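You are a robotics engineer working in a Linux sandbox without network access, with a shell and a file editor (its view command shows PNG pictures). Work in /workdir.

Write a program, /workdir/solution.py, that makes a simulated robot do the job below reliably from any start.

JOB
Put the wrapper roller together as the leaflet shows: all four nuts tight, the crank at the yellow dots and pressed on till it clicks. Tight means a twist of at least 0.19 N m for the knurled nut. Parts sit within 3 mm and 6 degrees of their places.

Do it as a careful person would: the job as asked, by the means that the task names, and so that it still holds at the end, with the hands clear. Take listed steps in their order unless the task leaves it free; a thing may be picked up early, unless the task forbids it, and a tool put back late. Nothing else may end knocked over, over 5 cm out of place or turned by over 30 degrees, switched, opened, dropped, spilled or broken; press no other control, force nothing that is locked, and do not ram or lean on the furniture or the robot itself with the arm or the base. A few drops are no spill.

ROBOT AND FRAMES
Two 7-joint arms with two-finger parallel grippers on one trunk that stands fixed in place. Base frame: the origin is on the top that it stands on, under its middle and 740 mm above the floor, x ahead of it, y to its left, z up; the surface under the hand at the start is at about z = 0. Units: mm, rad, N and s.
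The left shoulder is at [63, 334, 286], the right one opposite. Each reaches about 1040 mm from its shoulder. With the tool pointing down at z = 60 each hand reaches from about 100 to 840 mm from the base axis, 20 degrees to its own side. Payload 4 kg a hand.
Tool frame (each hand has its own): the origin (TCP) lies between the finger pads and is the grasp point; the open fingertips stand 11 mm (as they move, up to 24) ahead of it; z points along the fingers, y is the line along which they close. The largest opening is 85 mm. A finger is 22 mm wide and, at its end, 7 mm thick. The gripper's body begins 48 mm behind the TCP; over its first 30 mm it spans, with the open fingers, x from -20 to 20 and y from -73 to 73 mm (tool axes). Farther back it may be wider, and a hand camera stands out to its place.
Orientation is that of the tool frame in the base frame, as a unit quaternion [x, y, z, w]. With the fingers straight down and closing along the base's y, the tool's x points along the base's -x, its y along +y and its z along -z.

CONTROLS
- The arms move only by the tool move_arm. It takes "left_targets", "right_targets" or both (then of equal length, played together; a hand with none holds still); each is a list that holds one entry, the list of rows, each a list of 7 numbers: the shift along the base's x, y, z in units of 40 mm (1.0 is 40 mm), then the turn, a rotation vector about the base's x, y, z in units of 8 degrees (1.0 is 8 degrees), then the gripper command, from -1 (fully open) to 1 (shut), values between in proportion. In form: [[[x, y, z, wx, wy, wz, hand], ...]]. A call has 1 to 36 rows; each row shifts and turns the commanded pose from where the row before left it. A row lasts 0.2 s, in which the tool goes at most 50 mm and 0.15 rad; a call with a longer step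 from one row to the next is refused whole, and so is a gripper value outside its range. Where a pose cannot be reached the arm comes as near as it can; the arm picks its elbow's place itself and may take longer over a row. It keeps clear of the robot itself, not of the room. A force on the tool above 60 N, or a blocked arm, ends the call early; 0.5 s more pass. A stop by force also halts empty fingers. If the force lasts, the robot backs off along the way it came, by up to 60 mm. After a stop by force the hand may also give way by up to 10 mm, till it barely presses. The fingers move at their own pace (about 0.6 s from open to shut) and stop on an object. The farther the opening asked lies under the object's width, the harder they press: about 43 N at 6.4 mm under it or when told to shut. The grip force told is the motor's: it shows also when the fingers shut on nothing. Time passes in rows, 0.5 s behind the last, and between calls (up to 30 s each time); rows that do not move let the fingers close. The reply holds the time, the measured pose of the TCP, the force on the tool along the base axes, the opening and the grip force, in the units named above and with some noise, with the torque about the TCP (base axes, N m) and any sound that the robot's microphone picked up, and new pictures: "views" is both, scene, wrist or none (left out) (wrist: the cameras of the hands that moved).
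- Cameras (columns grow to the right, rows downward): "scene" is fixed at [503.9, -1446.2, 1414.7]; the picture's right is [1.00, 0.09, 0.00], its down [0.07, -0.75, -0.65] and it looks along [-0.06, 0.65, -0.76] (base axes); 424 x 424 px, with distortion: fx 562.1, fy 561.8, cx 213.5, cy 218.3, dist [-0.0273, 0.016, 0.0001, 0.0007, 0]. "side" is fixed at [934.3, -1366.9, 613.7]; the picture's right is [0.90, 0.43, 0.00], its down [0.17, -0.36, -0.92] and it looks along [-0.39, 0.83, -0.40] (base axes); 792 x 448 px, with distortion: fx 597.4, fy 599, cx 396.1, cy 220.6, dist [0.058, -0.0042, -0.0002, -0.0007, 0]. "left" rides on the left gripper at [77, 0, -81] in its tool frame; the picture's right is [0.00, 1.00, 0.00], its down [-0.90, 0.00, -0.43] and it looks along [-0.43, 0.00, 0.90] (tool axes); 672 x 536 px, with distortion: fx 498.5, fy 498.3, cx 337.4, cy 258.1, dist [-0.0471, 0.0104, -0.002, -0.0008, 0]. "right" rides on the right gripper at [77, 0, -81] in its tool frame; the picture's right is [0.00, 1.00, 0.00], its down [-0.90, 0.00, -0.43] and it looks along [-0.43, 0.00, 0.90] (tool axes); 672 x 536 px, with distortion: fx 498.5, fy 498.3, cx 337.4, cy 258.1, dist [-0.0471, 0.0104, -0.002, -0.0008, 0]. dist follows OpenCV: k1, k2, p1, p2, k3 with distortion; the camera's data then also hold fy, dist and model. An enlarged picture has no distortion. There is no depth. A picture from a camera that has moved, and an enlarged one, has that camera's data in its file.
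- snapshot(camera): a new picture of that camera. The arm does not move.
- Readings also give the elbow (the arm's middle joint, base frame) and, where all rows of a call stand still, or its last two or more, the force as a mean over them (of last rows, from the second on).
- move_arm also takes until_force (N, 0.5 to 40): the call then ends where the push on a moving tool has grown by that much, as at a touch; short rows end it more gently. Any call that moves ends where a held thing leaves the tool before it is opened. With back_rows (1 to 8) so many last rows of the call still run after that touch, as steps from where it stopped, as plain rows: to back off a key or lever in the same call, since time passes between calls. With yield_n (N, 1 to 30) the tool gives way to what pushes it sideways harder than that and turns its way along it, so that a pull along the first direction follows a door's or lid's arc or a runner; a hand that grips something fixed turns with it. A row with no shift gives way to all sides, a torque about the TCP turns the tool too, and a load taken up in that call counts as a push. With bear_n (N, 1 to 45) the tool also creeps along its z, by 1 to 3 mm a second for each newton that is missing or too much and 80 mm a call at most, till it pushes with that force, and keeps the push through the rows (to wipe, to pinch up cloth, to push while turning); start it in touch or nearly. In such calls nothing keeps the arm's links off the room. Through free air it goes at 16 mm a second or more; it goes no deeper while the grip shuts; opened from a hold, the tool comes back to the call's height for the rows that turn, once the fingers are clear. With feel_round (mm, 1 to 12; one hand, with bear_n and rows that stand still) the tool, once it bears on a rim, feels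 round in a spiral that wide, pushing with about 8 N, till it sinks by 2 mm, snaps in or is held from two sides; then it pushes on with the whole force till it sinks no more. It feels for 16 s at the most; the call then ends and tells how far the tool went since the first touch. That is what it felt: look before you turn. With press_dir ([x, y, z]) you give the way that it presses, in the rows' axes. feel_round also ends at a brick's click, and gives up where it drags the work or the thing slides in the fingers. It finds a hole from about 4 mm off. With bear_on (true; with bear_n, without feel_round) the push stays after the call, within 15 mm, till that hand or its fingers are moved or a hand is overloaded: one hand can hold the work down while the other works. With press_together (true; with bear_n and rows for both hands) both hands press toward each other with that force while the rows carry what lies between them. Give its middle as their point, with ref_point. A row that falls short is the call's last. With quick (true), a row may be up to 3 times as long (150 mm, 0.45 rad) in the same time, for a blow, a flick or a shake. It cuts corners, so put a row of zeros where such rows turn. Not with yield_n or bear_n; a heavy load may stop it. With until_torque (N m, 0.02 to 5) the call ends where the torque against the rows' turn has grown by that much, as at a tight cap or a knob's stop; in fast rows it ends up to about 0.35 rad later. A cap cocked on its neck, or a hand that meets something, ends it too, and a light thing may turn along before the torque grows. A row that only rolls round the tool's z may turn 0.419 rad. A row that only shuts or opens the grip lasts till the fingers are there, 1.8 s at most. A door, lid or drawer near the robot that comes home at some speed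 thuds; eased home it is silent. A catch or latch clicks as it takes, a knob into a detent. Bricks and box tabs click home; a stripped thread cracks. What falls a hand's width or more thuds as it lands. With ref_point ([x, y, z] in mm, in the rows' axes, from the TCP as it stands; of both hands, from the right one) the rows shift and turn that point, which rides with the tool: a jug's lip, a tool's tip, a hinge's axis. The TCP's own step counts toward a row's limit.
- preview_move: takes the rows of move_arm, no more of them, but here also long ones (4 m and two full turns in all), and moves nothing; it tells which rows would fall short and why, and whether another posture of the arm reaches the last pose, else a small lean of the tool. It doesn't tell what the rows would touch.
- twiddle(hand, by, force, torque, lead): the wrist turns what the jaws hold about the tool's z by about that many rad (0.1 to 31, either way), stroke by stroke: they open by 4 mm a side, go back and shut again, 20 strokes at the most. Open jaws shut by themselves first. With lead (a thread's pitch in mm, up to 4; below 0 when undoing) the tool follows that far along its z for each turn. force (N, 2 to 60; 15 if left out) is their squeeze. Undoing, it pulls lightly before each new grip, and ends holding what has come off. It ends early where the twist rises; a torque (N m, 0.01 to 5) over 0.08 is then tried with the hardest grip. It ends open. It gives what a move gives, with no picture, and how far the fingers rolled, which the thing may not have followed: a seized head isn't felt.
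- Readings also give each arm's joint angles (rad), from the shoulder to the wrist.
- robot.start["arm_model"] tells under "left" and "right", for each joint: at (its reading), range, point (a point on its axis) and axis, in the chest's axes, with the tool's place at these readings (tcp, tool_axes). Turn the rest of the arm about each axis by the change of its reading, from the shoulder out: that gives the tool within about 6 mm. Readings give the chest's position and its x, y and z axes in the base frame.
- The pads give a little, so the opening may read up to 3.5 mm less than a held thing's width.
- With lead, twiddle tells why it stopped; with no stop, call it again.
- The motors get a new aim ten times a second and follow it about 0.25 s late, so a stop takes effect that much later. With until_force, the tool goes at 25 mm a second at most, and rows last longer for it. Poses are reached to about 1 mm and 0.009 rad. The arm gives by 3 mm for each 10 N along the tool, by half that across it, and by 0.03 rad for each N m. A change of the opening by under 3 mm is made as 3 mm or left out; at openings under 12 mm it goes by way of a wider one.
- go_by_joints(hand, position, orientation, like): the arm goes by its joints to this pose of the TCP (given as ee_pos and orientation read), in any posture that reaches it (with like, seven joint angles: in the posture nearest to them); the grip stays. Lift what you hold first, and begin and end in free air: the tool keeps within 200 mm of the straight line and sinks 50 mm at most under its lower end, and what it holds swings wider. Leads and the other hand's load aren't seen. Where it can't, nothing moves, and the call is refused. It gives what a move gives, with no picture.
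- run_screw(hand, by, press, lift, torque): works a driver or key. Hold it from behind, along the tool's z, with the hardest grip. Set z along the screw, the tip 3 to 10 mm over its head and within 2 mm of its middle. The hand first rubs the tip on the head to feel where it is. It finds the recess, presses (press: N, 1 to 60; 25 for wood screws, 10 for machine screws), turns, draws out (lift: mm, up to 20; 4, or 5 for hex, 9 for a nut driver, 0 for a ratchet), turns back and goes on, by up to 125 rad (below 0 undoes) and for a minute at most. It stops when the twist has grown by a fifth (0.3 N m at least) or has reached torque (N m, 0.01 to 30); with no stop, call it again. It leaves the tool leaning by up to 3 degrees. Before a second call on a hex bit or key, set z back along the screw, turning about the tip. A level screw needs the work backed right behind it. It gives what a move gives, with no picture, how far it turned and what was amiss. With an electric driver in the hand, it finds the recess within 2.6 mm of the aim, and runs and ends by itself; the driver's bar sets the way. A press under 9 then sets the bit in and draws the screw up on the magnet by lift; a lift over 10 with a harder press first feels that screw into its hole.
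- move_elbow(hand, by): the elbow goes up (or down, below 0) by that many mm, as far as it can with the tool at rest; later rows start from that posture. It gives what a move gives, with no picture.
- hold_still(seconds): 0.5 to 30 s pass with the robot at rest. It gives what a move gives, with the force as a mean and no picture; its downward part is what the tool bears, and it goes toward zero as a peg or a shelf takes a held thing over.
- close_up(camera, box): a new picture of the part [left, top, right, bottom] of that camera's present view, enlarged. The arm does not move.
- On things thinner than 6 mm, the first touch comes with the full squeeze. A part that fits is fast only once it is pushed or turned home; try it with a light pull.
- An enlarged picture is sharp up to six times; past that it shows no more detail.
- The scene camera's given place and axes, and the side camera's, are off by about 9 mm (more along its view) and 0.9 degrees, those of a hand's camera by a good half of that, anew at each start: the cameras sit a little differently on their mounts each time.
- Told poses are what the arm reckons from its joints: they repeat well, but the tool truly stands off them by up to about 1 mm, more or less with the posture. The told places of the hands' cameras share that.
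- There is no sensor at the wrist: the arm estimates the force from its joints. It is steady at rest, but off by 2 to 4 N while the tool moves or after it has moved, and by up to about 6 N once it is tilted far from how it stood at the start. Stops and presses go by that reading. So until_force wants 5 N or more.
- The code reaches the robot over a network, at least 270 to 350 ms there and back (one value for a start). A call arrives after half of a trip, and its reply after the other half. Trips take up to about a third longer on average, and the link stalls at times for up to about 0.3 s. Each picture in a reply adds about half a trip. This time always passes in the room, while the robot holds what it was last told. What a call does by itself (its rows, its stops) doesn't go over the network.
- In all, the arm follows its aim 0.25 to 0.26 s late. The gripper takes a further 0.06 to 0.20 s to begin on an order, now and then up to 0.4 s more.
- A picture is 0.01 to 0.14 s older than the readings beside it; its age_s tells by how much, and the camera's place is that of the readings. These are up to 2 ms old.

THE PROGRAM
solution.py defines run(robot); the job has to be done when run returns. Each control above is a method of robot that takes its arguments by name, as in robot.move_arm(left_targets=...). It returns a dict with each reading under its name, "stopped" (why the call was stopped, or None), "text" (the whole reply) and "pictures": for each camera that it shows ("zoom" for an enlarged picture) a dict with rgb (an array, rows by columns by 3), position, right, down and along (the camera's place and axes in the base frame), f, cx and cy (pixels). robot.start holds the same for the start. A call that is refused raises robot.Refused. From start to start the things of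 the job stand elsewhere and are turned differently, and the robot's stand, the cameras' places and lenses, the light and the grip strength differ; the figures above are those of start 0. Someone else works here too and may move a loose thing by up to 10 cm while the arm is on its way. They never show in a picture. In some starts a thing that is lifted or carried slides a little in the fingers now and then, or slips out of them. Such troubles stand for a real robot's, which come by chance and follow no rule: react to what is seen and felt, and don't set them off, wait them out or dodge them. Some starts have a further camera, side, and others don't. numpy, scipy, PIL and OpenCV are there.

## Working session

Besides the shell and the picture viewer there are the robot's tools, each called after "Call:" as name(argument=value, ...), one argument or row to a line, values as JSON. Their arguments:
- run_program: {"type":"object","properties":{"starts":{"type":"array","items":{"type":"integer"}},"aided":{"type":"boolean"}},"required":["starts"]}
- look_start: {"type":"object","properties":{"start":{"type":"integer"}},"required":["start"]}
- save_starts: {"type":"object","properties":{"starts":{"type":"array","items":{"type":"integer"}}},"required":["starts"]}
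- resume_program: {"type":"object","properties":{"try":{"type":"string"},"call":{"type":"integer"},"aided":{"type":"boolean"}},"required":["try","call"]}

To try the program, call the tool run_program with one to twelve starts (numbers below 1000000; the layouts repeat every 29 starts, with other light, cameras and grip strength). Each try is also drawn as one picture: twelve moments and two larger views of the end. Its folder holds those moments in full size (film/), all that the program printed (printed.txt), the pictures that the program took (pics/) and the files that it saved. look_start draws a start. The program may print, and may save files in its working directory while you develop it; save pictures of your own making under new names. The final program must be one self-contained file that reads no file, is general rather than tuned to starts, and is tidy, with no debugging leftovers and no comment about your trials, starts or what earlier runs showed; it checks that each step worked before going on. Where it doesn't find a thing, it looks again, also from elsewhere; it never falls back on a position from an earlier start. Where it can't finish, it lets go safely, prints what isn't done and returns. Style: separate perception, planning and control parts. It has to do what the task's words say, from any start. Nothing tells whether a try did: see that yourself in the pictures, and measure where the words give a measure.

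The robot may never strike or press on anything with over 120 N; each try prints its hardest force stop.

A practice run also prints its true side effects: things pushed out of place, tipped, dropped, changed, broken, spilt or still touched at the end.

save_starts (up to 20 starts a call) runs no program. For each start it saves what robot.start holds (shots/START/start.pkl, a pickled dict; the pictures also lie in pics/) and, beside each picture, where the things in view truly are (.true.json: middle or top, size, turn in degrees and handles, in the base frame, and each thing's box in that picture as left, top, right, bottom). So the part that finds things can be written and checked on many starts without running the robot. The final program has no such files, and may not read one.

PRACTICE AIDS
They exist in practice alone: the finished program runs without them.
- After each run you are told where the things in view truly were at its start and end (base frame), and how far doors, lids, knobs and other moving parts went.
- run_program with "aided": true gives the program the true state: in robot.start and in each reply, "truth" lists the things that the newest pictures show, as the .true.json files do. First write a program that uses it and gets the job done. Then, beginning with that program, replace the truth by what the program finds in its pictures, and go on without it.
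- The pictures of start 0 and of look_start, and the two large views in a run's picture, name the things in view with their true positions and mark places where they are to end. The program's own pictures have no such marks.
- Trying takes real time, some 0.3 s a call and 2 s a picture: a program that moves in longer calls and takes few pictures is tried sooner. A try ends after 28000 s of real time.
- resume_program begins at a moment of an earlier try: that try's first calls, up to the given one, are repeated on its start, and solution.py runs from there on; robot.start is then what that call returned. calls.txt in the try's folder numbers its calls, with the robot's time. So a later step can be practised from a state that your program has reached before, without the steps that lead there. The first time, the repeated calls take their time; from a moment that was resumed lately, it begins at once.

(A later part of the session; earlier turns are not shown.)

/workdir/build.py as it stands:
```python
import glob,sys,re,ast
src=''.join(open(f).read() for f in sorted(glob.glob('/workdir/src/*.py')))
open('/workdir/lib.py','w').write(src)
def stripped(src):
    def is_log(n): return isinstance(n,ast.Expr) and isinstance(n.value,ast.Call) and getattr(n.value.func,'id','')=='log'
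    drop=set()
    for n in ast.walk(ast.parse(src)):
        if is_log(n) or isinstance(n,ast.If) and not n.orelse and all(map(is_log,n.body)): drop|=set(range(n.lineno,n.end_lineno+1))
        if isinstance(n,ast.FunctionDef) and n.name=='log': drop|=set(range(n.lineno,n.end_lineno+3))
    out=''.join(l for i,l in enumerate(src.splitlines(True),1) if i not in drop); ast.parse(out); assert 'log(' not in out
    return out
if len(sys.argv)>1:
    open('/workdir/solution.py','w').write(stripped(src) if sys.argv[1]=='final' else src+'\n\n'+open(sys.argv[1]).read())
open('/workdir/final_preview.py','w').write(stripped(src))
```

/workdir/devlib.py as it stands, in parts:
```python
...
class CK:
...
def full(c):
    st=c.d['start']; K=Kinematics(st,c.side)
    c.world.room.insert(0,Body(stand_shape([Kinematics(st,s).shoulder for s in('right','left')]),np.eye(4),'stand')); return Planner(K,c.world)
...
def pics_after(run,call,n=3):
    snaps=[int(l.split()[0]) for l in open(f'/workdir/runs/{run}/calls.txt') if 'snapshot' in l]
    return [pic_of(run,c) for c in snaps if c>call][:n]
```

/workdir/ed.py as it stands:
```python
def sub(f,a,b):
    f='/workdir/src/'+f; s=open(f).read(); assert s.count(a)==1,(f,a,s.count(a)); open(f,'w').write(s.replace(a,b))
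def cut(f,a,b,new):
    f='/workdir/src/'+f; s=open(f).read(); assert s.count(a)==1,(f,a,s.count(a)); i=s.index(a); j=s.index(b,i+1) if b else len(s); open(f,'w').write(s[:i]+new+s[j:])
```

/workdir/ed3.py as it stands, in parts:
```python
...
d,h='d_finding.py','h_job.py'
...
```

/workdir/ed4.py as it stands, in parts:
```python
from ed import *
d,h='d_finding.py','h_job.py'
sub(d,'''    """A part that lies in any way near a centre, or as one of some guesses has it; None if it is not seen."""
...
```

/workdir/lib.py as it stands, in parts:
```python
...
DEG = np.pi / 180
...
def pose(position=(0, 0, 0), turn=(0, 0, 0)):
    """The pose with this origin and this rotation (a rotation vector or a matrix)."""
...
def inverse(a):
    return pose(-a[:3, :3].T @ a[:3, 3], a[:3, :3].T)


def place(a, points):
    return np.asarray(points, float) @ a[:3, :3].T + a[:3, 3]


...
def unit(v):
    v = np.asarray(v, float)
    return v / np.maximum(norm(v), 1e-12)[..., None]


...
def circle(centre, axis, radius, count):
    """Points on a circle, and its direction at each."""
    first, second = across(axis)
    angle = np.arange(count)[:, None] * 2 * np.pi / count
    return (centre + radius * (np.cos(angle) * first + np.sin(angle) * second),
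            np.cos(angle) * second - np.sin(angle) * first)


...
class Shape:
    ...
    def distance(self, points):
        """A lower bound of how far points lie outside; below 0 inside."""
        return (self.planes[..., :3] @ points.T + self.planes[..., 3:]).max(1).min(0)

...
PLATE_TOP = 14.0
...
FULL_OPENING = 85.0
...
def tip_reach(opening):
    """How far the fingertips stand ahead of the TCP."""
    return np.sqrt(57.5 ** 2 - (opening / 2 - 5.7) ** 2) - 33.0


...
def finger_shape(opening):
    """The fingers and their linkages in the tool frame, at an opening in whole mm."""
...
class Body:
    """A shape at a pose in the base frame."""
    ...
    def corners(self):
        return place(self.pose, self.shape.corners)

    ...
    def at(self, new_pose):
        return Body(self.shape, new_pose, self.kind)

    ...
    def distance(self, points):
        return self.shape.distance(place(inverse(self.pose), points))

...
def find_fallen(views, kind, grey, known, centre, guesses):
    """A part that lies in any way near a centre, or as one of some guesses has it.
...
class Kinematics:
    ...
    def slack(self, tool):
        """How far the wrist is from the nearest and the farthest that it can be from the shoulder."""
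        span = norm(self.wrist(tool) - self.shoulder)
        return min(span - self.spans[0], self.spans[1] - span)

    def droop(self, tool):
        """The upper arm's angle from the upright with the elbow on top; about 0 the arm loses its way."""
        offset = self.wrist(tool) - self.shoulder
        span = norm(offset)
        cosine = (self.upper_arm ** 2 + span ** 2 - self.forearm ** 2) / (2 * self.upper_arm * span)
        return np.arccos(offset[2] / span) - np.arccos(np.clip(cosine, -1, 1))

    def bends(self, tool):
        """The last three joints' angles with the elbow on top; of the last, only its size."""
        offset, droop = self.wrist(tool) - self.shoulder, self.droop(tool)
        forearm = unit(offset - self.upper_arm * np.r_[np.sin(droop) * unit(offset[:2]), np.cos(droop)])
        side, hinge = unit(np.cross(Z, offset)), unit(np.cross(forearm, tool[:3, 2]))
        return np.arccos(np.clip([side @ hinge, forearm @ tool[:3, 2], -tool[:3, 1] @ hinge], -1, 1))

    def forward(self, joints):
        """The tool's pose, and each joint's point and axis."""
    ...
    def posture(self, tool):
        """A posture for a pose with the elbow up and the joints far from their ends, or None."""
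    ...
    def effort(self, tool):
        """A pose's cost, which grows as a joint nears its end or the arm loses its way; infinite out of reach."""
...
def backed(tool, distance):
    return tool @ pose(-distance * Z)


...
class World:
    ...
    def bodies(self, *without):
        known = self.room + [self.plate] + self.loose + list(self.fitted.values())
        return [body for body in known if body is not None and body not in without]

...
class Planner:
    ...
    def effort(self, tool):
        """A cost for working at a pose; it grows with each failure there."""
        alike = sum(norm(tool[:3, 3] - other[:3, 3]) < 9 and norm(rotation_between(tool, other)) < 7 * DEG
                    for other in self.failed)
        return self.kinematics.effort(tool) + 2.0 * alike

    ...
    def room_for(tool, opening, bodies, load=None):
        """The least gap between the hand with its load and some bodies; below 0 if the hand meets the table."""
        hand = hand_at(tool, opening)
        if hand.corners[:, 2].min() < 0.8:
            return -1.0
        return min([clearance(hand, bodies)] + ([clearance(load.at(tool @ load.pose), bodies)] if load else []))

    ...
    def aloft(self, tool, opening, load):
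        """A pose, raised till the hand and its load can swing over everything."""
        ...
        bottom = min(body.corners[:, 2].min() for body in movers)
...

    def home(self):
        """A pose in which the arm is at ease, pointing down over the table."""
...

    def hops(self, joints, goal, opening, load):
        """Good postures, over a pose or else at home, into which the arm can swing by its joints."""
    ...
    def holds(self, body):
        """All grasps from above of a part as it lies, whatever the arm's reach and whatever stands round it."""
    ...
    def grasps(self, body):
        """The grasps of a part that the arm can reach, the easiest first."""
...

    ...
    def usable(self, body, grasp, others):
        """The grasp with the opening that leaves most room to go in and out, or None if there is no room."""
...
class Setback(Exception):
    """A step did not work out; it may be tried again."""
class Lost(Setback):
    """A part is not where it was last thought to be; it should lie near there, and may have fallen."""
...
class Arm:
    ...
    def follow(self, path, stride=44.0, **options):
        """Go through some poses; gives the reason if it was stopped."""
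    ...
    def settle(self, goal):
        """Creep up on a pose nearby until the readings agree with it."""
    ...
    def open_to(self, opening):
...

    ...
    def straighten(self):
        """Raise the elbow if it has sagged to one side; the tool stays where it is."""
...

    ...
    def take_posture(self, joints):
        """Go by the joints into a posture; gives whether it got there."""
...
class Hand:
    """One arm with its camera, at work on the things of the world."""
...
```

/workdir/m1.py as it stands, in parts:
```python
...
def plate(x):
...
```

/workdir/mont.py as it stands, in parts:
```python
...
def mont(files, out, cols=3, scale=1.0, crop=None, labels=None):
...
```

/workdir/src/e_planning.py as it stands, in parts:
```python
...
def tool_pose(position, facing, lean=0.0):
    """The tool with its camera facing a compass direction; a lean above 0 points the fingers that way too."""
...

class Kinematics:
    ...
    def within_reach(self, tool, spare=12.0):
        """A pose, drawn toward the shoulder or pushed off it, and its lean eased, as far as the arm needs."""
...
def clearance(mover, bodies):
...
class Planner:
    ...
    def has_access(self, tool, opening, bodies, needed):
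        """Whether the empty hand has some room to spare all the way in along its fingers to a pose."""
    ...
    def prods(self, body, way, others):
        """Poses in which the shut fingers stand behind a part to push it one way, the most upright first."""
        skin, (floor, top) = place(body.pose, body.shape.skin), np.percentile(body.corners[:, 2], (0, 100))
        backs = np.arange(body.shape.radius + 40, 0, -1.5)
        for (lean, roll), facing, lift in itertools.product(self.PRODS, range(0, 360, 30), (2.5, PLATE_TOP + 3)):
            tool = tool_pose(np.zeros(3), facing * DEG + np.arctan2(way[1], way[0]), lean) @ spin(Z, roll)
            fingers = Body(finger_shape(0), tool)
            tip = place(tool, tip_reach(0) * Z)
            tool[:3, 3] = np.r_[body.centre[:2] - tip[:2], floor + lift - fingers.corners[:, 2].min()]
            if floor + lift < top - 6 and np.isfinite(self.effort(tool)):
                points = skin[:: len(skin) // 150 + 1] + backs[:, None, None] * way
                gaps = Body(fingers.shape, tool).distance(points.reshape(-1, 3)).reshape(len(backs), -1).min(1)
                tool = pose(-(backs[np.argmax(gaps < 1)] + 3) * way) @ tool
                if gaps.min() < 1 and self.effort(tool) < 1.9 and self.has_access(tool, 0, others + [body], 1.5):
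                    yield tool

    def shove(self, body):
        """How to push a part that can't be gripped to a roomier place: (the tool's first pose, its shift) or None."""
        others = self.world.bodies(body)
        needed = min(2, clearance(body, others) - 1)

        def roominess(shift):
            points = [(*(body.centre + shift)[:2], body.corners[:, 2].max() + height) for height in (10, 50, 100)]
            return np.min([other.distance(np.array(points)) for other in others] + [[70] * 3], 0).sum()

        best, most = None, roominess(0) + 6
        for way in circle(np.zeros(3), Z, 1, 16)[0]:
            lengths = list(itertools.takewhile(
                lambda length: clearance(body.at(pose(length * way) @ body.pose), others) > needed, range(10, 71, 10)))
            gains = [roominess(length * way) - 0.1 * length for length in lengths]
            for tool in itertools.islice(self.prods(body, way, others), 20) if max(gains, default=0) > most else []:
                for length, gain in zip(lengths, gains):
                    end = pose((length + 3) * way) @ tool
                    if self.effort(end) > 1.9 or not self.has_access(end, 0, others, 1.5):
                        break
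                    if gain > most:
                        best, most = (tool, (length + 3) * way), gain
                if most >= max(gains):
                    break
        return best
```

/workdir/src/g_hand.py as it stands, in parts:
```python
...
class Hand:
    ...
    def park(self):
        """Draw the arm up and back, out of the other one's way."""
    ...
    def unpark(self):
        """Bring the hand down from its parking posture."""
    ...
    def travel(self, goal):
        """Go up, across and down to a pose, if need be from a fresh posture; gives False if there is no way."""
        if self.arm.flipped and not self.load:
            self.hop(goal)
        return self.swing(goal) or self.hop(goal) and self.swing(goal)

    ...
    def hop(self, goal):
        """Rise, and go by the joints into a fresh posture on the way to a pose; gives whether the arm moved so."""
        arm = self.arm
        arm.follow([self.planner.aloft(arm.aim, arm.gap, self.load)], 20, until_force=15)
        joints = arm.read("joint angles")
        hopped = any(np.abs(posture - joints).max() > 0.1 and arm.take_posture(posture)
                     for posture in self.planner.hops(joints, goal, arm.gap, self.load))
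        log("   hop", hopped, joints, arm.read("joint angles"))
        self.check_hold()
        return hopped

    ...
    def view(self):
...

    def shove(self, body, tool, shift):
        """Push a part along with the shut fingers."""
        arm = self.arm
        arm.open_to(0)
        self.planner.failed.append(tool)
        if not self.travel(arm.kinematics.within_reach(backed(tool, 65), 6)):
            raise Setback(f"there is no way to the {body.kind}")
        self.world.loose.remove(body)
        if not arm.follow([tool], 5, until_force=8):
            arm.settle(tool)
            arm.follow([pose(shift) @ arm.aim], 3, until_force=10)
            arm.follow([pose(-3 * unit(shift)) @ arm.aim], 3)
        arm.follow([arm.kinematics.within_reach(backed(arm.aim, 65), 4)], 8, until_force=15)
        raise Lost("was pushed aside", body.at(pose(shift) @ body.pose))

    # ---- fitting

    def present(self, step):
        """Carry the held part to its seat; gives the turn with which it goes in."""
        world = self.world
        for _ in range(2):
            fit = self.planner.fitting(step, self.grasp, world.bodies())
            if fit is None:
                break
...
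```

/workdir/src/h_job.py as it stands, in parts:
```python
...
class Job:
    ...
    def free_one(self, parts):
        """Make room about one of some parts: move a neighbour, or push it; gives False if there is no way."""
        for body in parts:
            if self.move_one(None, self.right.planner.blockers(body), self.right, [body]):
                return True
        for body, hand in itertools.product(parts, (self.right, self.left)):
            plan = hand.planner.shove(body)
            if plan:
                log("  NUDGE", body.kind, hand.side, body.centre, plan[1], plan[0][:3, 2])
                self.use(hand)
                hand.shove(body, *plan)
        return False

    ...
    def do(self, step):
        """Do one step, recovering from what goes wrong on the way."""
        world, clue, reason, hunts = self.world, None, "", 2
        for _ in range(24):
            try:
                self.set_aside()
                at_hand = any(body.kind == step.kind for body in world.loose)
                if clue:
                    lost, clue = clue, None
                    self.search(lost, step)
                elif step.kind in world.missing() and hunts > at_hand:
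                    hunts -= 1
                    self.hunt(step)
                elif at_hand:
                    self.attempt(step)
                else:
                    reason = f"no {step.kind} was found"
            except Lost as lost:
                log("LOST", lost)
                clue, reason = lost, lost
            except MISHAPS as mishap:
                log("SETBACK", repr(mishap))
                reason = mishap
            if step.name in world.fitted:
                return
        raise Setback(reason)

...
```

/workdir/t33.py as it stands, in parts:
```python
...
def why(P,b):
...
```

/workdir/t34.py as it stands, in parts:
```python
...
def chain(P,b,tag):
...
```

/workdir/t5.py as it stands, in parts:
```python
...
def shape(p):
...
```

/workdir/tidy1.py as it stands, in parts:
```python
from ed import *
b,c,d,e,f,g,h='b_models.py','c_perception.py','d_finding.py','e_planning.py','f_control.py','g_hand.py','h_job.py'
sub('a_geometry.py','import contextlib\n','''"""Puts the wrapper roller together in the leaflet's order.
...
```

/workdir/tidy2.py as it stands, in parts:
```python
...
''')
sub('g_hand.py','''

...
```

```bash
cd /workdir && export OMP_NUM_THREADS=1 OPENBLAS_NUM_THREADS=1; cat > t39.py <<'E'
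from devlib import *
c=CK('050_start1020/ck_e678.pkl'); P=full(c); K=P.kinematics; W=c.world
j=np.array(c.d['hands']['right']['reading']['right_joint angles']); print(j, c.d['hands']['right']['reading']['right_elbow'])
now=K.forward(j)[0]; print('droop',K.droop(now),'top elbow z',K.shoulder[2]+K.upper_arm*np.cos(K.droop(now)))
nut=[b for b in W.loose if b.kind=='nut'][0]; goal=backed(nut.pose@P.grasps(nut)[0].tool,65)
for name,post in (('goal',K.posture(P.aloft(goal,45,None))),('home',K.posture(P.home())),('here',K.posture(now)),('park',np.r_[Hand.PARKED['right'],j[6]])):
    if post is None: print(name,None); continue
    print(name,post)
    for s in np.linspace(0,1,9):
        t=K.forward(j+s*(post-j))[0]; print('   ',t[:3,3].round(),[(b.kind,round(P.room_for(t,45,[b]))) for b in W.bodies() if P.room_for(t,45,[b])<25])
E
timeout 100 python3 t39.py; cat runs/0[45]*/log.txt | grep -c "hop False"; grep -l "hop False" runs/04[1-8]*/log.txt runs/050*/log.txt | tr '\n' ' '
```

```text
[ 3.06  1.36  2.68  1.87 -0.26  2.05  2.51] [-349.0, -280.0, 373.1]
droop 0.02165931756016315 top elbow z 706.7107199534008
goal [-0.15  0.46  0.17  1.48 -0.08  1.2  -0.58]
    [ -35. -197.  351.] []
    [  59. -151.  350.] [('stand', -1)]
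    [ 165. -146.  334.] []
    [ 262. -177.  301.] []
    [ 337. -229.  259.] []
    [ 391. -285.  218.] []
    [ 436. -336.  193.] []
    [ 482. -389.  198.] []
    [ 524. -453.  240.] []
home [ 0.28  0.21 -0.    1.51  0.    1.42  0.  ]
    [ -35. -197.  351.] []
    [  43. -157.  348.] [('stand', -8)]
    [ 127. -144.  333.] []
    [ 204. -154.  306.] []
    [ 266. -173.  276.] []
    [ 315. -189.  254.] []
    [ 360. -198.  253.] []
    [ 404. -206.  281.] []
    [ 444. -218.  340.] []
here [2.55 0.02 0.02 1.85 0.18 1.8  0.31]
    [ -35. -197.  351.] []
    [ -14. -191.  341.] [('stand', -20)]
    [   1. -189.  332.] [('stand', -21)]
    [  10. -188.  325.] [('stand', -19)]
    [  14. -187.  320.] [('stand', -20)]
    [  11. -186.  318.] [('stand', -20)]
    [   1. -185.  321.] [('stand', -19)]
    [ -15. -188.  332.] [('stand', 13)]
    [ -35. -197.  351.] []
park [-0.3  -0.3   0.    0.9   0.    0.9   2.51]
    [ -35. -197.  351.] []
    [  84. -137.  379.] [('stand', 24)]
    [ 225. -120.  380.] []
    [ 361. -143.  367.] []
    [ 478. -190.  374.] []
    [ 569. -261.  437.] []
    [ 607. -356.  575.] []
    [ 552. -441.  771.] []
    [ 406. -436.  969.] []
31
runs/045_start1011/log.txt runs/048_start54/log.txt runs/050_start1020/log.txt 
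```

```bash
cd /workdir && export OMP_NUM_THREADS=1 OPENBLAS_NUM_THREADS=1; cat > ed5.py <<'E'
from ed import *
g,h='g_hand.py','h_job.py'
sub(g,'''        if self.arm.flipped and not self.load:
            self.hop(goal)
''','''        self.arm.straighten()
        if self.arm.flipped and not self.load:
            self.hop(goal)
''')
sub(g,'''        hopped = any(np.abs(posture - joints).max() > 0.1 and arm.take_posture(posture)
                     for posture in self.planner.hops(joints, goal, arm.gap, self.load))
''','''        postures = list(self.planner.hops(joints, goal, arm.gap, self.load))
        hopped = any(np.abs(posture - joints).max() > 0.1 and arm.take_posture(posture) for posture in postures)
        if not hopped and not self.load and all(np.abs(posture - joints).max() > 0.1 for posture in postures):
            self.park()
            self.unpark()
            hopped = True
''')
sub(g,'''"""Rise, and go by the joints into a fresh posture on the way to a pose; gives whether the arm moved so."""''','''"""Go by the joints into a fresh posture on the way to a pose, if need be by way of the parking posture.

        Gives whether the arm moved so.
        """''')
sub(h,'for _ in range(24):','for _ in range(40):')
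E
python3 ed5.py; python3 build.py; grep "CHECKPOINT e" runs/050_start1025/log.txt | tail -4; cat > t40.py <<'E'
from t33 import *
c=CK('050_start1025/ck_e376.pkl'); P=full(c); W=c.world
print([(b.kind,b.centre) for b in W.loose if b.kind=='block'], list(W.fitted))
b=find_fallen([c.view(f) for f in pics_after('050_start1025',376)],'block',c.grey,W.bodies(),np.array([329,-402,0.]),[])[1]; W.loose.append(b); why(P,b)
print(inverse(W.plate.pose)@b.pose); print('shoulder',place(inverse(W.plate.pose),P.kinematics.shoulder))
for g in P.holds(b):
    t=b.pose@g.tool; o=W.bodies(b); u=P.usable(b,g,o); op=g.width+9
    print(g.width,(inverse(W.plate.pose)@t)[:3,2].round(2),(inverse(W.plate.pose)@t)[:3,0].round(1),round(P.effort(t),1),bool(u),[(x.kind,round(min(P.room_for(backed(t,d),op,[x]) for d in (0,30,65)))) for x in o if min(P.room_for(backed(t,d),op,[x]) for d in (0,30,65))<2]) if (inverse(W.plate.pose)@t)[1,2]>.4 else 0
t0=time.time(); print(P.shove(b),time.time()-t0)
mont([c.view(f).rgb[:,:,::-1].copy() for f in pics_after('050_start1025',376,2)],'v/a.png',2,.8)
E
timeout 200 python3 t40.py
```

```text
== CHECKPOINT e280 call 280 t 509.0 real 461
== CHECKPOINT e311 call 311 t 565.7 real 495
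== CHECKPOINT e376 call 376 t 722.7 real 928
== CHECKPOINT e390 call 390 t 765.6 real 995
[] ['plain frame', 'dotted frame', 'lower plain block', 'lower dotted block', 'drive roller', 'upper plain block']
  fallen block 0.7 [ 329.4  -402.68   26.4 ] [ 1.   -0.01 -0.02]
block [ -8.77 -32.11  26.47] holds 52 reach 40 near [('plate', -1), ('frame', 44), ('frame', 62), ('block', 44), ('block', 43), ('drive roller', 8), ('block', 45)]
Counter({(33, ('drive roller',)): 12, (33, ('plate', 'frame', 'block', 'drive roller')): 7, (33.0, ('plate', 'frame', 'drive roller')): 6, (33, ('plate', 'frame', 'block', 'drive roller', 'block')): 6, (33, ('plate', 'drive roller')): 4, (33, ('plate', 'frame', 'drive roller', 'block')): 4, (33.0, ('cradle', 'plate', 'frame', 'block', 'drive roller')): 1})
[[  0.01  -0.57   0.82 -22.27]
 [ -0.01  -0.82  -0.57 -22.63]
 [  1.    -0.01  -0.02  26.75]
 [  0.     0.     0.     1.  ]]
shoulder [-250.48 -171.54  285.67]
33.0 [ 0.29  0.44 -0.85] [0.5 0.7 0.5] inf False [('plate', -1), ('frame', -1), ('drive roller', -1), ('block', 0)]
33.0 [ 0.29  0.44 -0.85] [-0.5 -0.7 -0.5] inf False [('plate', -1), ('frame', -1), ('drive roller', -1), ('block', 0)]
33 [-0.58  0.41 -0.71] [-0.6  0.4  0.7] 1.1 False [('plate', -1), ('frame', -1), ('drive roller', -1)]
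33.0 [ 0.4   0.59 -0.71] [0.4 0.6 0.7] inf False [('stand', 0), ('plate', -1), ('frame', -1), ('drive roller', -1)]
33 [-0.58  0.41 -0.71] [ 0.6 -0.4 -0.7] 0.0 False [('plate', -1), ('frame', -1), ('drive roller', -1)]
33.0 [ 0.4   0.59 -0.71] [-0.4 -0.6 -0.7] inf False [('stand', 0), ('plate', -1), ('ramp', -1), ('frame', -1), ('drive roller', -1)]
33 [-0.64  0.46 -0.62] [-0.5  0.3  0.8] 1.1 False [('plate', -1), ('frame', -1), ('block', -1), ('drive roller', -1)]
33.0 [ 0.44  0.65 -0.62] [0.4 0.5 0.8] inf False [('stand', 1), ('plate', 1), ('frame', -1), ('drive roller', 0)]
33 [-0.69  0.49 -0.53] [-0.4  0.3  0.8] 1.2 False [('plate', -1), ('frame', -1), ('block', -1), ('drive roller', -1)]
33.0 [ 0.48  0.7  -0.53] [0.3 0.4 0.8] inf False [('frame', -1), ('drive roller', 1)]
33 [-0.74  0.52 -0.42] [-0.3  0.2  0.9] 1.2 False [('plate', -1), ('frame', -1), ('block', 0), ('drive roller', -1)]
33.0 [ 0.52  0.75 -0.42] [0.3 0.3 0.9] inf False [('ramp', -1), ('frame', -1), ('drive roller', 1)]
33 [-0.77  0.55 -0.33] [-0.3  0.2  0.9] 1.2 False [('plate', -1), ('frame', -1), ('block', 1), ('drive roller', -1)]
33.0 [ 0.54  0.78 -0.33] [0.2 0.3 0.9] inf False [('ramp', -5), ('frame', -1), ('drive roller', 2)]
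None 9.98147463798523
```

View /workdir/v/a.png

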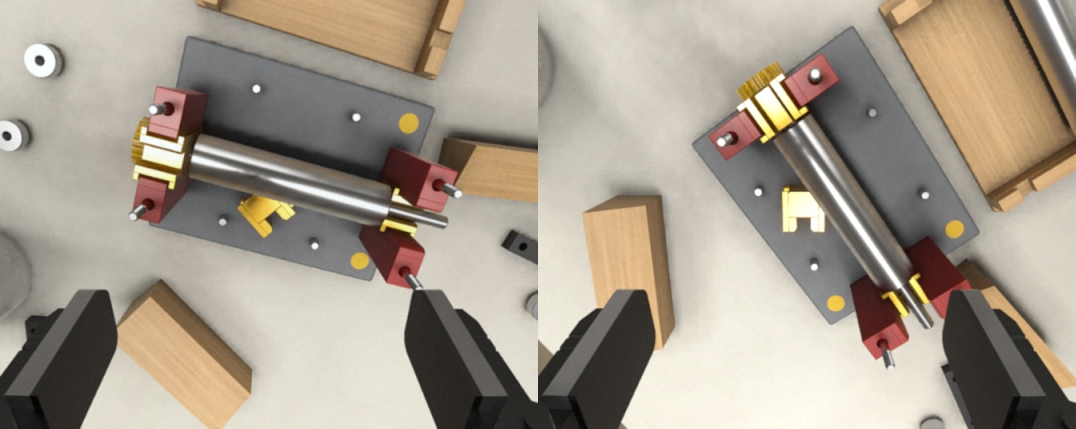

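```bash
cd /workdir && export OMP_NUM_THREADS=1 OPENBLAS_NUM_THREADS=1; cat > ed6.py <<'E'
from ed import *
e,g,h='e_planning.py','g_hand.py','h_job.py'
sub(e,'''        """Poses in which the shut fingers stand behind a part to push it one way, the most upright first."""''',
'''        """Poses in which the shut fingers stand behind a part to push it one way: (tool, opening), upright first."""''')
sub(e,'''self.has_access(tool, 0, others + [body], 1.5):
                    yield tool
''','''self.has_access(tool, 0, others + [body], 1.5):
                    yield tool, 0

    def clasps(self, body, others):
        """Poses in which the fingers stand either side of a part, however askew: (tool, opening), upright first."""
        skin, floor = place(body.pose, body.shape.skin), body.corners[:, 2].min() + 2.5
        for lean, facing, depth in itertools.product(self.LEANS[self.LEANS <= 0], range(0, 360, 15), (8, 2)):
            tool = backed(tool_pose(body.centre, facing * DEG, lean), tip_reach(45) - depth)
            tool[2, 3] += max(floor - Body(finger_shape(45), tool).corners[:, 2].min(), 0)
            x, y, z = place(inverse(tool), skin).T
            y = y[(np.abs(x) < 11) & (z < tip_reach(45) - 2)]
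            if len(y) > 10 and np.ptp(y) + 10 < FULL_OPENING:
                tool, opening = tool @ pose((y.min() + y.max()) / 2 * Y), np.ptp(y) + 10
                if self.effort(tool) < 1.9 and self.has_access(tool, opening, others + [body], 1.5):
                    yield tool, opening
''')
cut(e,'    def shove(self, body):',None,'''    def shove(self, body):
        """How to push or tow a part that can't be gripped to a roomier place: (tool, opening, shift) or None."""
        others = self.world.bodies(body)
        needed = min(2, clearance(body, others) - 1)

        def roominess(shift):
            points = [(*(body.centre + shift)[:2], body.corners[:, 2].max() + height) for height in (10, 50, 100)]
            return np.min([other.distance(np.array(points)) for other in others] + [[70] * 3], 0).sum()

        best, most, clasps = None, roominess(0) + 6, list(itertools.islice(self.clasps(body, others), 12))
        for way in circle(np.zeros(3), Z, 1, 16)[0]:
            lengths = list(itertools.takewhile(
                lambda length: clearance(body.at(pose(length * way) @ body.pose), others) > needed, range(10, 71, 10)))
            gains = [roominess(length * way) - 0.1 * length for length in lengths]
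            contacts = itertools.chain(itertools.islice(self.prods(body, way, others), 20), clasps)
            for tool, opening in contacts if max(gains, default=0) > most else []:
                for length, gain in zip(lengths, gains):
                    shift = (length if opening else length + 3) * way
                    end = pose(shift) @ tool
                    if self.effort(end) > 1.9 or not self.has_access(end, opening, others, 1.5):
                        break
                    if gain > most:
                        best, most = (tool, opening, shift), gain
                if most >= max(gains):
                    break
        return best
''')
cut(g,'    def shove(self, body, tool, shift):','    # ---- fitting','''    def shove(self, body, tool, opening, shift):
        """Push a part along with the shut fingers or, if they come with an opening, tow it between them."""
        arm = self.arm
        arm.open_to(opening)
        self.planner.failed.append(tool)
        if not self.travel(arm.kinematics.within_reach(backed(tool, 65), 6)):
            raise Setback(f"there is no way to the {body.kind}")
        self.world.loose.remove(body)
        if not arm.follow([tool], 5, until_force=8):
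            arm.settle(tool)
            if opening:
                arm.open_to(8)
                arm.follow([pose(1.5 * Z) @ arm.aim, pose(1.5 * Z + shift) @ arm.aim], 3, until_force=12)
                arm.open_to(opening)
            else:
                arm.follow([pose(shift) @ arm.aim], 3, until_force=10)
                arm.follow([pose(-3 * unit(shift)) @ arm.aim], 3)
        arm.follow([arm.kinematics.within_reach(backed(arm.aim, 65), 4)], 8, until_force=15)
        raise Lost("was moved aside", body.at(pose(shift) @ body.pose))

''')
sub(h,'body.centre, plan[1], plan[0][:3, 2])','body.centre, plan[1], plan[2], plan[0][:3, 2])')
sub(h,'move a neighbour, or push it;','move a neighbour, or shove it;')
E
python3 ed6.py; python3 build.py; cat > t41.py <<'E'
from t33 import *
c=CK('050_start1025/ck_e376.pkl'); P=full(c); W=c.world; I=inverse(W.plate.pose)
b=find_fallen([c.view(f) for f in pics_after('050_start1025',376)],'block',c.grey,W.bodies(),np.array([329,-402,0.]),[])[1]; W.loose.append(b)
t0=time.time()
for t,o in P.clasps(b,W.bodies(b)): print((I@t)[:3,2].round(2),(I@t)[:3,3].round(),round(o),round(P.effort(t),1))
print(time.time()-t0); r=P.shove(b); print(r and ((I@r[0])[:3,2],r[1],I[:3,:3]@r[2]),time.time()-t0)
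if r:
    W.loose[-1]=b=b.at(pose(r[2])@b.pose); why(P,b)
E
timeout 200 python3 t41.py
```

```text
  fallen block 0.7 [ 329.4  -402.68   26.4 ] [ 1.   -0.01 -0.02]
[-0.    0.71 -0.71] [ -9. -42.  39.] 56 1.5
[-0.    0.71 -0.71] [ -9. -46.  41.] 56 1.5
[-0.    0.79 -0.62] [ -9. -43.  38.] 56 1.2
[-0.    0.79 -0.62] [ -9. -48.  39.] 56 1.2
[-0.    0.85 -0.53] [ -9. -44.  37.] 56 1.0
4.416699409484863
(array([-0.  ,  0.71, -0.71]), np.float64(56.00943659807763), array([ 9.24, -3.82,  0.  ])) 18.490376234054565
block [  0.47 -35.92  26.47] holds 52 reach 42 near [('plate', -1), ('frame', 53), ('frame', 52), ('block', 54), ('block', 41), ('drive roller', 10), ('block', 55)]
Counter({(33, ('drive roller',)): 13, (33, ('plate', 'frame', 'block', 'drive roller')): 9, (33, ('plate', 'frame', 'drive roller')): 6, (33, ('plate', 'frame', 'block', 'drive roller', 'block')): 6, (33, ('plate', 'frame', 'drive roller', 'block')): 3, (33.0, ('frame', 'drive roller')): 2, (33, ('plate', 'drive roller')): 1, (33, ('drive roller', 'block')): 1, (33.0, ('cradle', 'plate', 'ramp', 'frame', 'block', 'drive roller')): 1})
```

```bash
cd /workdir && export OMP_NUM_THREADS=1 OPENBLAS_NUM_THREADS=1; cat >> t41.py <<'E'
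W.loose[-1]=b=b.at(pose(-r[2])@b.pose); o=W.bodies(b); print(clearance(b,o))
for t,op in list(P.clasps(b,o))[::2]:
    for d in (10,20,30,50):
        s=W.plate.pose[:3,:3]@(0,-d,0); e=pose(s)@t
        print(d,round(P.effort(e),2),P.kinematics.bends(e),round(P.kinematics.slack(e)),round(clearance(b.at(pose(s)@b.pose),o),1),[(x.kind) for x in o if not P.has_access(e,op,[x],1.5)])
E
timeout 200 python3 t41.py | tail -13
```

```text
-0.9039707328015609
10 1.47 [1.34 0.74 2.92] 20 -0.9 ['plate']
20 1.42 [1.29 0.73 2.94] 24 -0.9 ['plate']
30 1.38 [1.24 0.74 2.97] 28 -0.8 ['plate']
50 1.32 [1.14 0.74 3.02] 37 -0.7 []
10 1.16 [1.26 0.83 2.89] 35 -0.9 ['plate']
20 1.11 [1.21 0.83 2.91] 40 -0.9 ['plate']
30 1.15 [1.16 0.83 2.94] 45 -0.8 ['plate']
50 1.24 [1.07 0.84 2.99] 56 -0.7 ['ramp']
10 1.04 [1.19 0.9  2.87] 51 -0.9 ['plate']
20 1.08 [1.14 0.9  2.9 ] 56 -0.9 ['plate', 'ramp']
30 1.13 [1.1  0.91 2.93] 62 -0.8 ['plate', 'ramp']
50 1.22 [1.01 0.92 2.98] 73 -0.7 ['ramp']
```

```bash
cd /workdir && export OMP_NUM_THREADS=1 OPENBLAS_NUM_THREADS=1; cat > ed7.py <<'E'
from ed import *
e='e_planning.py'
sub(e,'''body.corners[:, 2].min() + 2.5
        for lean, facing, depth in itertools.product(self.LEANS[self.LEANS <= 0], range(0, 360, 15), (8, 2)):
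''','''body.corners[:, 2].min()
        for lean, facing, (depth, lift) in itertools.product(self.LEANS[self.LEANS <= 0], range(0, 360, 15),
                                                             ((8, 2.5), (2, 2.5), (2, PLATE_TOP + 2))):
''')
sub(e,'max(floor - Body(finger_shape(45), tool)','max(floor + lift - Body(finger_shape(45), tool)')
E
python3 ed7.py; python3 build.py; timeout 200 python3 t41.py | head -14 | cut -c1-250
```

```text
  fallen block 0.7 [ 329.4  -402.68   26.4 ] [ 1.   -0.01 -0.02]
[-0.    0.17 -0.98] [ -9. -36.  53.] 56 0.6
[-0.    0.34 -0.94] [ -9. -39.  54.] 56 1.3
[-0.09  0.33 -0.94] [ -7. -39.  54.] 56 0.7
[-0.14  0.51 -0.85] [ -6. -42.  54.] 56 1.1
[-0.    0.71 -0.71] [ -9. -42.  39.] 56 1.5
[-0.    0.71 -0.71] [ -9. -46.  41.] 56 1.5
[-0.    0.71 -0.71] [-10. -46.  52.] 54 1.6
[-0.18  0.68 -0.71] [ -4. -45.  52.] 53 1.4
[-0.    0.79 -0.62] [ -9. -43.  38.] 56 1.2
[-0.    0.79 -0.62] [ -9. -48.  39.] 56 1.2
[-0.    0.79 -0.62] [-10. -48.  51.] 53 1.3
[-0.2   0.76 -0.62] [ -3. -47.  51.] 53 1.5
[-0.    0.85 -0.53] [ -9. -44.  37.] 56 1.0
```

```bash
cd /workdir && export OMP_NUM_THREADS=1 OPENBLAS_NUM_THREADS=1; timeout 200 python3 t41.py | sed -n '15,20p' | cut -c1-250; python3 build.py x_dev.py; awk 'length>120{print FILENAME":"FNR": "$0}' final_preview.py; grep -n "CHECKPOINT" runs/050_start1025/log.txt | tail -5; echo '{"resume":"050_start1025/ck_e376.pkl","steps":7}' > cfg.json
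```

```text
[-0.    0.85 -0.53] [-11. -49.  50.] 51 1.1
[-0.22  0.82 -0.53] [ -3. -48.  50.] 53 1.5
[-0.    0.91 -0.42] [-11. -50.  48.] 51 1.0
[-0.24  0.88 -0.42] [ -2. -49.  48.] 53 1.4
[-0.25  0.91 -0.33] [ -2. -50.  47.] 53 1.4
7.061340808868408
121:== CHECKPOINT e280 call 280 t 509.0 real 461
130:== CHECKPOINT e311 call 311 t 565.7 real 495
148:== CHECKPOINT 6 call 376 t 722.7 real 863
151:== CHECKPOINT e376 call 376 t 722.7 real 928
155:== CHECKPOINT e390 call 390 t 765.6 real 995
```

Call:
resume_program(
  try="050_start1025",
  call=376,
)

```text
start 1025: the program ran to its end; ended at 1127 s after 183 calls; force stops 0; side effects: none; picture: runs/051_start1025/film.png
truly, at the start (base frame, mm): side frame middle [229.0, -301.0, 44.0], turned -40.0 degrees; bridge bar middle [54.0, -429.0, 6.0], turned -35.0 degrees; bearing block middle [320.0, -210.0, 17.0], turned 151.0 degrees; bearing block middle [220.0, -142.0, 17.0], turned -30.0 degrees; dough ramp middle [196.0, -488.0, 29.0], turned 100.0 degrees; side frame middle [390.0, -537.0, 44.0], turned -46.0 degrees; bridge bar middle [525.0, -577.0, 6.0], turned 35.0 degrees; bearing block middle [611.0, -420.0, 17.0], turned 77.0 degrees; bearing block middle [355.0, -729.0, 17.0], turned -9.0 degrees; dough ramp middle [527.0, -485.0, 29.0], turned -37.0 degrees; drive roller middle [449.0, -298.0, 29.0], turned 44.0 degrees; pressure roller middle [492.0, -242.0, 29.0], turned 44.0 degrees; knurled nut middle [231.0, -214.0, 7.0], turned 115.0 degrees; knurled nut middle [505.0, -623.0, 7.0], turned -29.0 degrees; knurled nut middle [600.0, -612.0, 7.0], turned -148.0 degrees; crank middle [720.0, -491.0, 10.0], turned 36.0 degrees
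truly, at the end (base frame, mm): side frame middle [297.0, -326.0, 58.0], turned -45.0 degrees; bridge bar middle [54.0, -429.0, 6.0], turned -35.0 degrees; bearing block middle [297.0, -326.0, 53.0], turned 135.0 degrees; bearing block middle [297.0, -326.0, 86.0], turned 135.0 degrees; dough ramp middle [196.0, -488.0, 29.0], turned 100.0 degrees; side frame middle [417.0, -446.0, 58.0], turned 135.0 degrees; bridge bar middle [525.0, -577.0, 6.0], turned 35.0 degrees; bearing block middle [417.0, -446.0, 53.0], turned 135.0 degrees; bearing block middle [418.0, -447.0, 86.0], turned 135.0 degrees; dough ramp middle [527.0, -485.0, 29.0], turned -37.0 degrees; drive roller middle [362.0, -390.0, 62.0], turned 45.0 degrees; pressure roller middle [492.0, -242.0, 29.0], turned 44.0 degrees; knurled nut middle [170.0, -247.0, 7.0], turned 67.0 degrees; knurled nut middle [231.0, -214.0, 7.0], turned 115.0 degrees; knurled nut middle [505.0, -623.0, 7.0], turned -29.0 degrees; knurled nut middle [600.0, -612.0, 7.0], turned -148.0 degrees
```

```bash
cd /workdir; cut -c1-170 runs/051_start1025/log.txt | grep -v "^survey\|elbow\|pads\|  cal\|   plate\|line up\|guide\|preview" | head -40; echo '{"resume":"050_start1020/ck_e678.pkl","steps":12}' > cfg.json
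```

```text
STEP upper dotted block call 376
   refused
   hop True [-1.32 -0.19 -2.4   1.71  0.23  1.12 -1.19] [-0.2   0.22 -0.02  1.51  0.01  1.42 -0.01]
  fallen block 0.61 [ 328.3  -403.35   27.16] [-1.    0.    0.01]
  examined [-90.06  43.03 -58.27] 94.83
  NUDGE block right [ 328.3  -403.35   27.16] 56.02 [-35.36 -35.36   0.  ] [ 0.12  0.12 -0.98]
LOST the block was moved aside
== CHECKPOINT e466 call 466 t 930.5 real 459
  fallen block 0.68 [ 275.07 -441.22   18.28] [-0.88  0.48 -0.  ]
  examined [-143.29    5.16  -67.15] 93.01
  RELAY block right [ 411.03 -700.93   16.5 ]
   likelier 0.73 0.73
  pick block [ 274.08 -438.68   18.28] off [-1.    2.54  0.  ] 0.08 support 0.73 lean 51
  gap 32.7 27.8 [ 0.3 -2.3  0.7]
  load [ 0.24 -0.44 -1.31  0.89 -0.07 -0.64] 0.94 32.7
  put down block [ 411.03 -700.93   16.5 ] [0. 0. 1.] True False [-0.09 -0.02 -1.42] [-2.8  0.   2.6]
LOST the block was left to find its rest
== CHECKPOINT e503 call 503 t 1026.4 real 527
  fallen block 0.76 [ 412.01 -701.67   15.42] [0. 0. 1.]
  examined [  -6.36 -255.3   -68.93] 75.52
  pick block [ 411.98 -701.69   16.5 ] off [-0.03 -0.02 -0.  ] -0.03 support 0.74 lean 0
  gap 25.8 22.6 [-1.6 -0.7  0.1]
  load [ 0.22 -0.04 -0.14 -0.1   0.33  0.23] 0.76 25.8
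  load [ 0.25  0.14 -0.1  -0.25  0.35 -0.05] 0.76 25.8
   rival 0.76 0.86 [-1.08 -0.89 -1.18 -0.    0.01 -0.  ]
  load [-0.    0.06 -0.09 -0.14 -0.15 -0.04] 0.76 25.8
   stopped stopped in row 6 (right hand): the force on the tool changed by as much as was asked; the commanded pose now lies on the row's line, as far along as the tool g
  pushed [ 0.68 -0.33  0.49] [-0.04 -0.07  0.15] [-1.3 -1.9  2.9] [ 0.38 -0.23  0.1 ]
  confirm 0.72 [ 0.64 -0.78 -0.32] 0.72
== CHECKPOINT 7 call 555 t 1118.0 real 580
```

Call:
resume_program(
  try="050_start1020",
  call=678,
)

```text
start 1020: the program ran to its end; ended at 1702 s after 62 calls; force stops 0; side effects: none; picture: runs/052_start1020/film.png
truly, at the start (base frame, mm): side frame middle [228.0, -135.0, 44.0], turned -47.0 degrees; bridge bar middle [83.0, -208.0, 6.0], turned -127.0 degrees; bearing block middle [137.0, -280.0, 17.0], turned -6.0 degrees; bearing block middle [204.0, -30.0, 17.0], turned 148.0 degrees; dough ramp middle [287.0, -6.0, 29.0], turned -41.0 degrees; side frame middle [458.0, -415.0, 44.0], turned -54.0 degrees; bridge bar middle [332.0, -412.0, 6.0], turned -128.0 degrees; bearing block middle [595.0, -255.0, 17.0], turned 43.0 degrees; bearing block middle [760.0, -273.0, 17.0], turned 140.0 degrees; dough ramp middle [563.0, -343.0, 29.0], turned -25.0 degrees; drive roller middle [449.0, -136.0, 29.0], turned 44.0 degrees; pressure roller middle [492.0, -80.0, 29.0], turned 44.0 degrees; knurled nut middle [3.0, -211.0, 7.0], turned 158.0 degrees; knurled nut middle [194.0, 129.0, 7.0], turned -52.0 degrees; knurled nut middle [461.0, -598.0, 7.0], turned -149.0 degrees; knurled nut middle [526.0, -455.0, 7.0], turned -16.0 degrees
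truly, at the end (base frame, mm): side frame middle [296.0, -185.0, 58.0], turned -45.0 degrees; bridge bar middle [297.0, -184.0, 108.0], turned 135.0 degrees; bearing block middle [296.0, -184.0, 85.0], turned -45.0 degrees; bearing block middle [296.0, -184.0, 52.0], turned 135.0 degrees; dough ramp middle [287.0, -6.0, 29.0], turned -41.0 degrees; side frame middle [417.0, -304.0, 58.0], turned -45.0 degrees; bridge bar middle [418.0, -304.0, 109.0], turned -45.0 degrees; bearing block middle [417.0, -304.0, 53.0], turned -45.0 degrees; bearing block middle [417.0, -305.0, 86.0], turned 135.0 degrees; dough ramp middle [563.0, -343.0, 29.0], turned -25.0 degrees; drive roller middle [361.0, -248.0, 62.0], turned 40.0 degrees; pressure roller middle [351.0, -240.0, 95.0], turned 40.0 degrees; knurled nut middle [318.0, -163.0, 121.0], turned 91.0 degrees; knurled nut middle [276.0, -205.0, 121.0], turned -138.0 degrees; knurled nut middle [461.0, -598.0, 7.0], turned -149.0 degrees; knurled nut middle [526.0, -455.0, 7.0], turned -16.0 degrees
```

```bash
cd /workdir && cut -c1-150 runs/052_start1020/log.txt | grep -v "^survey\|pads\|  cal\|   plate\|line up\|guide\|preview" | head -8; for s in 1020 1021; do echo "== $s"; awk '/^STEP pressure/{p=1} /^STEP plain bar/{p=0} p' runs/050_start$s/log.txt | grep -v "^survey\|preview\|elbow" | cut -c1-150 | tail -14; done; echo; for f in runs/048*/log.txt runs/050*/log.txt; do awk '/^STEP pressure/{p=1} /^STEP plain bar/{p=0} p&&/confirm|examined/{l=$0} END{print substr(FILENAME,6,14), l}' $f; done | cut -c1-80; grep -c . runs/050_start1021/calls.txt; ls runs/050_start1021 | grep -v ck_
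```

```text
STEP plain back nut call 678
   elbow 333.71 [ 3.06  1.36  2.68  1.87 -0.26  2.05  2.51] None
   hop True [ 3.06  1.36  2.68  1.87 -0.26  2.05  2.51] [ 0.28  0.21 -0.01  1.51  0.    1.42 -0.  ]
   elbow 47.24 [ 2.32  0.57 -0.29  2.29  0.37  0.9  -0.06] None
  pick nut [   3.1  -210.43    6.85] off [ 1.53 -0.77 -0.  ] 0.01 support 0.64 lean 32
  gap 24.5 35.2 [-1.  -0.3 -0.6]
  load [-0.43  0.18  0.03 -0.02 -0.99  0.01] 0.65 24.5
  load [-0.14 -0.08  0.21  0.04 -0.22 -0.02] 0.61 24.5
== 1020
   plate [-0.13 -0.4  -0.99] [-0.01 -0.   -0.02] 0.72
  line up [-0.4  -0.07 -0.45] [ 0.64  0.39 -0.02]
  load [-0.   -0.   -0.    0.    0.01 -0.01] 0.84 31.7
   guide [0.23 0.38 0.  ] [-0.01 -0.    0.16] 0.95
   guide [0. 0. 0.] [-0.01 -0.01 -0.  ] 0.0
   plate [ 0.09 -0.26 -0.81] [-0.01 -0.01 -0.  ] 0.72
  line up [-0.09 -0.11  0.03] [0.   0.03 0.24]
   stopped stopped in row 6 (right hand): the force on the tool changed by as much as was asked; the commanded pose now lies on the row's line, as far
  pushed [0.69 0.21 2.17] [-0.11  0.02 -0.09] [ 0.8 -0.9 -2.5] [ 0.25  0.24 -0.02]
   feel None
   stopped stopped in row 4 (right hand): the force on the tool changed by as much as was asked; the commanded pose now lies on the row's line, as far
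  pushed [-3.31  0.91  1.67] [ 0.56 -0.76  0.42] [ 1.5 -0.9 -3.8] [0.24 0.33 0.01]
  confirm 0.77 [-2.25 -1.74 -0.39] 0.52
== CHECKPOINT 8 call 434 t 796.2 real 726
== 1021
   plate [ 0.34  0.3  -0.76] [-0.02  0.    0.02] 0.82
  line up [ -0.31   0.82 -36.83] [-0.83 -0.67 -0.05]
  load [-0.04  0.03  0.23 -0.    0.03 -0.02] 0.82 32.0
   guide [ 0.77 -0.13 -0.  ] [ 0.01 -0.01 -0.09] 0.4
   guide [ 0.  0. -0.] [-0.01 -0.02  0.01] 0.0
   plate [ 0.42  0.33 -0.89] [-0.01 -0.02  0.01] 0.81
  line up [ 0.25 -0.27 -0.4 ] [-0.02  0.06 -0.09]
   stopped stopped in row 5 (right hand): the force on the tool changed by as much as was asked; the commanded pose now lies on the row's line, as far
  pushed [-0.06  0.68  2.5 ] [0.06 0.04 0.09] [ 0.7 -2.3 -2. ] [-0.15 -0.08 -0.06]
   feel None
   stopped stopped in row 2 (right hand): the force on the tool changed by as much as was asked; the commanded pose now lies on the row's line, as far
  pushed [-3.26  1.58  1.2 ] [ 0.27 -0.05  0.45] [ 5.8 -0.1 -2.2] [ 0.1   0.38 -0.26]
  confirm 0.72 [-1.99 -0.6   0.09] 0.07
== CHECKPOINT 8 call 608 t 1114.1 real 974

048_start45/lo   confirm 0.81 [1.3  0.81 0.12] 0.59
048_start47/lo   confirm 0.77 [-0.56 -0.3  -0.64] 0.94
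048_start51/lo   confirm 0.84 [ 0.58 -0.07  0.07] 0.28
048_start52/lo   confirm 0.81 [ 0.38 -0.03 -0.28] 0.16
048_start53/lo   confirm 0.82 [-0.45  0.46  0.24] 0.32
048_start54/lo   confirm 0.73 [-0.18  0.9  -0.29] 0.52
048_start55/lo 
048_start56/lo   confirm 0.81 [1.32 0.28 0.17] 0.19
048_start57/lo   confirm 0.87 [-0.25  0.24 -0.03] 0.47
048_start58/lo   confirm 0.78 [ 0.41 -0.22 -0.45] 0.49
048_start59/lo   confirm 0.81 [ 1.22  0.4  -0.49] 0.58
048_start60/lo   confirm 0.75 [-0.14  0.78 -1.44] 1.5
050_start1017/   confirm 0.71 [ 0.07  0.29 -0.19] 0.56
050_start1018/   confirm 0.83 [ 0.3  -0.04  0.16] 0.97
050_start1019/   confirm 0.73 [0.83 0.52 0.31] 0.44
050_start1020/   confirm 0.77 [-2.25 -1.74 -0.39] 0.52
050_start1021/   confirm 0.72 [-1.99 -0.6   0.09] 0.07
050_start1022/   confirm 0.71 [ 0.48  0.28 -0.02] 0.4
050_start1023/   confirm 0.79 [ 0.59 -0.68 -0.07] 0.52
050_start1024/   confirm 0.79 [ 1.13 -0.15 -0.  ] 0.69
050_start1025/ 
050_start1026/   confirm 0.88 [-0.    0.11  0.36] 0.27
050_start1027/   confirm 0.79 [0.29 0.55 0.09] 0.23
050_start1028/   confirm 0.66 [0.15 0.09 0.01] 0.75
977
calls.txt
film
film.png
log.txt
pics
printed.txt
solution.py
trace.txt
```

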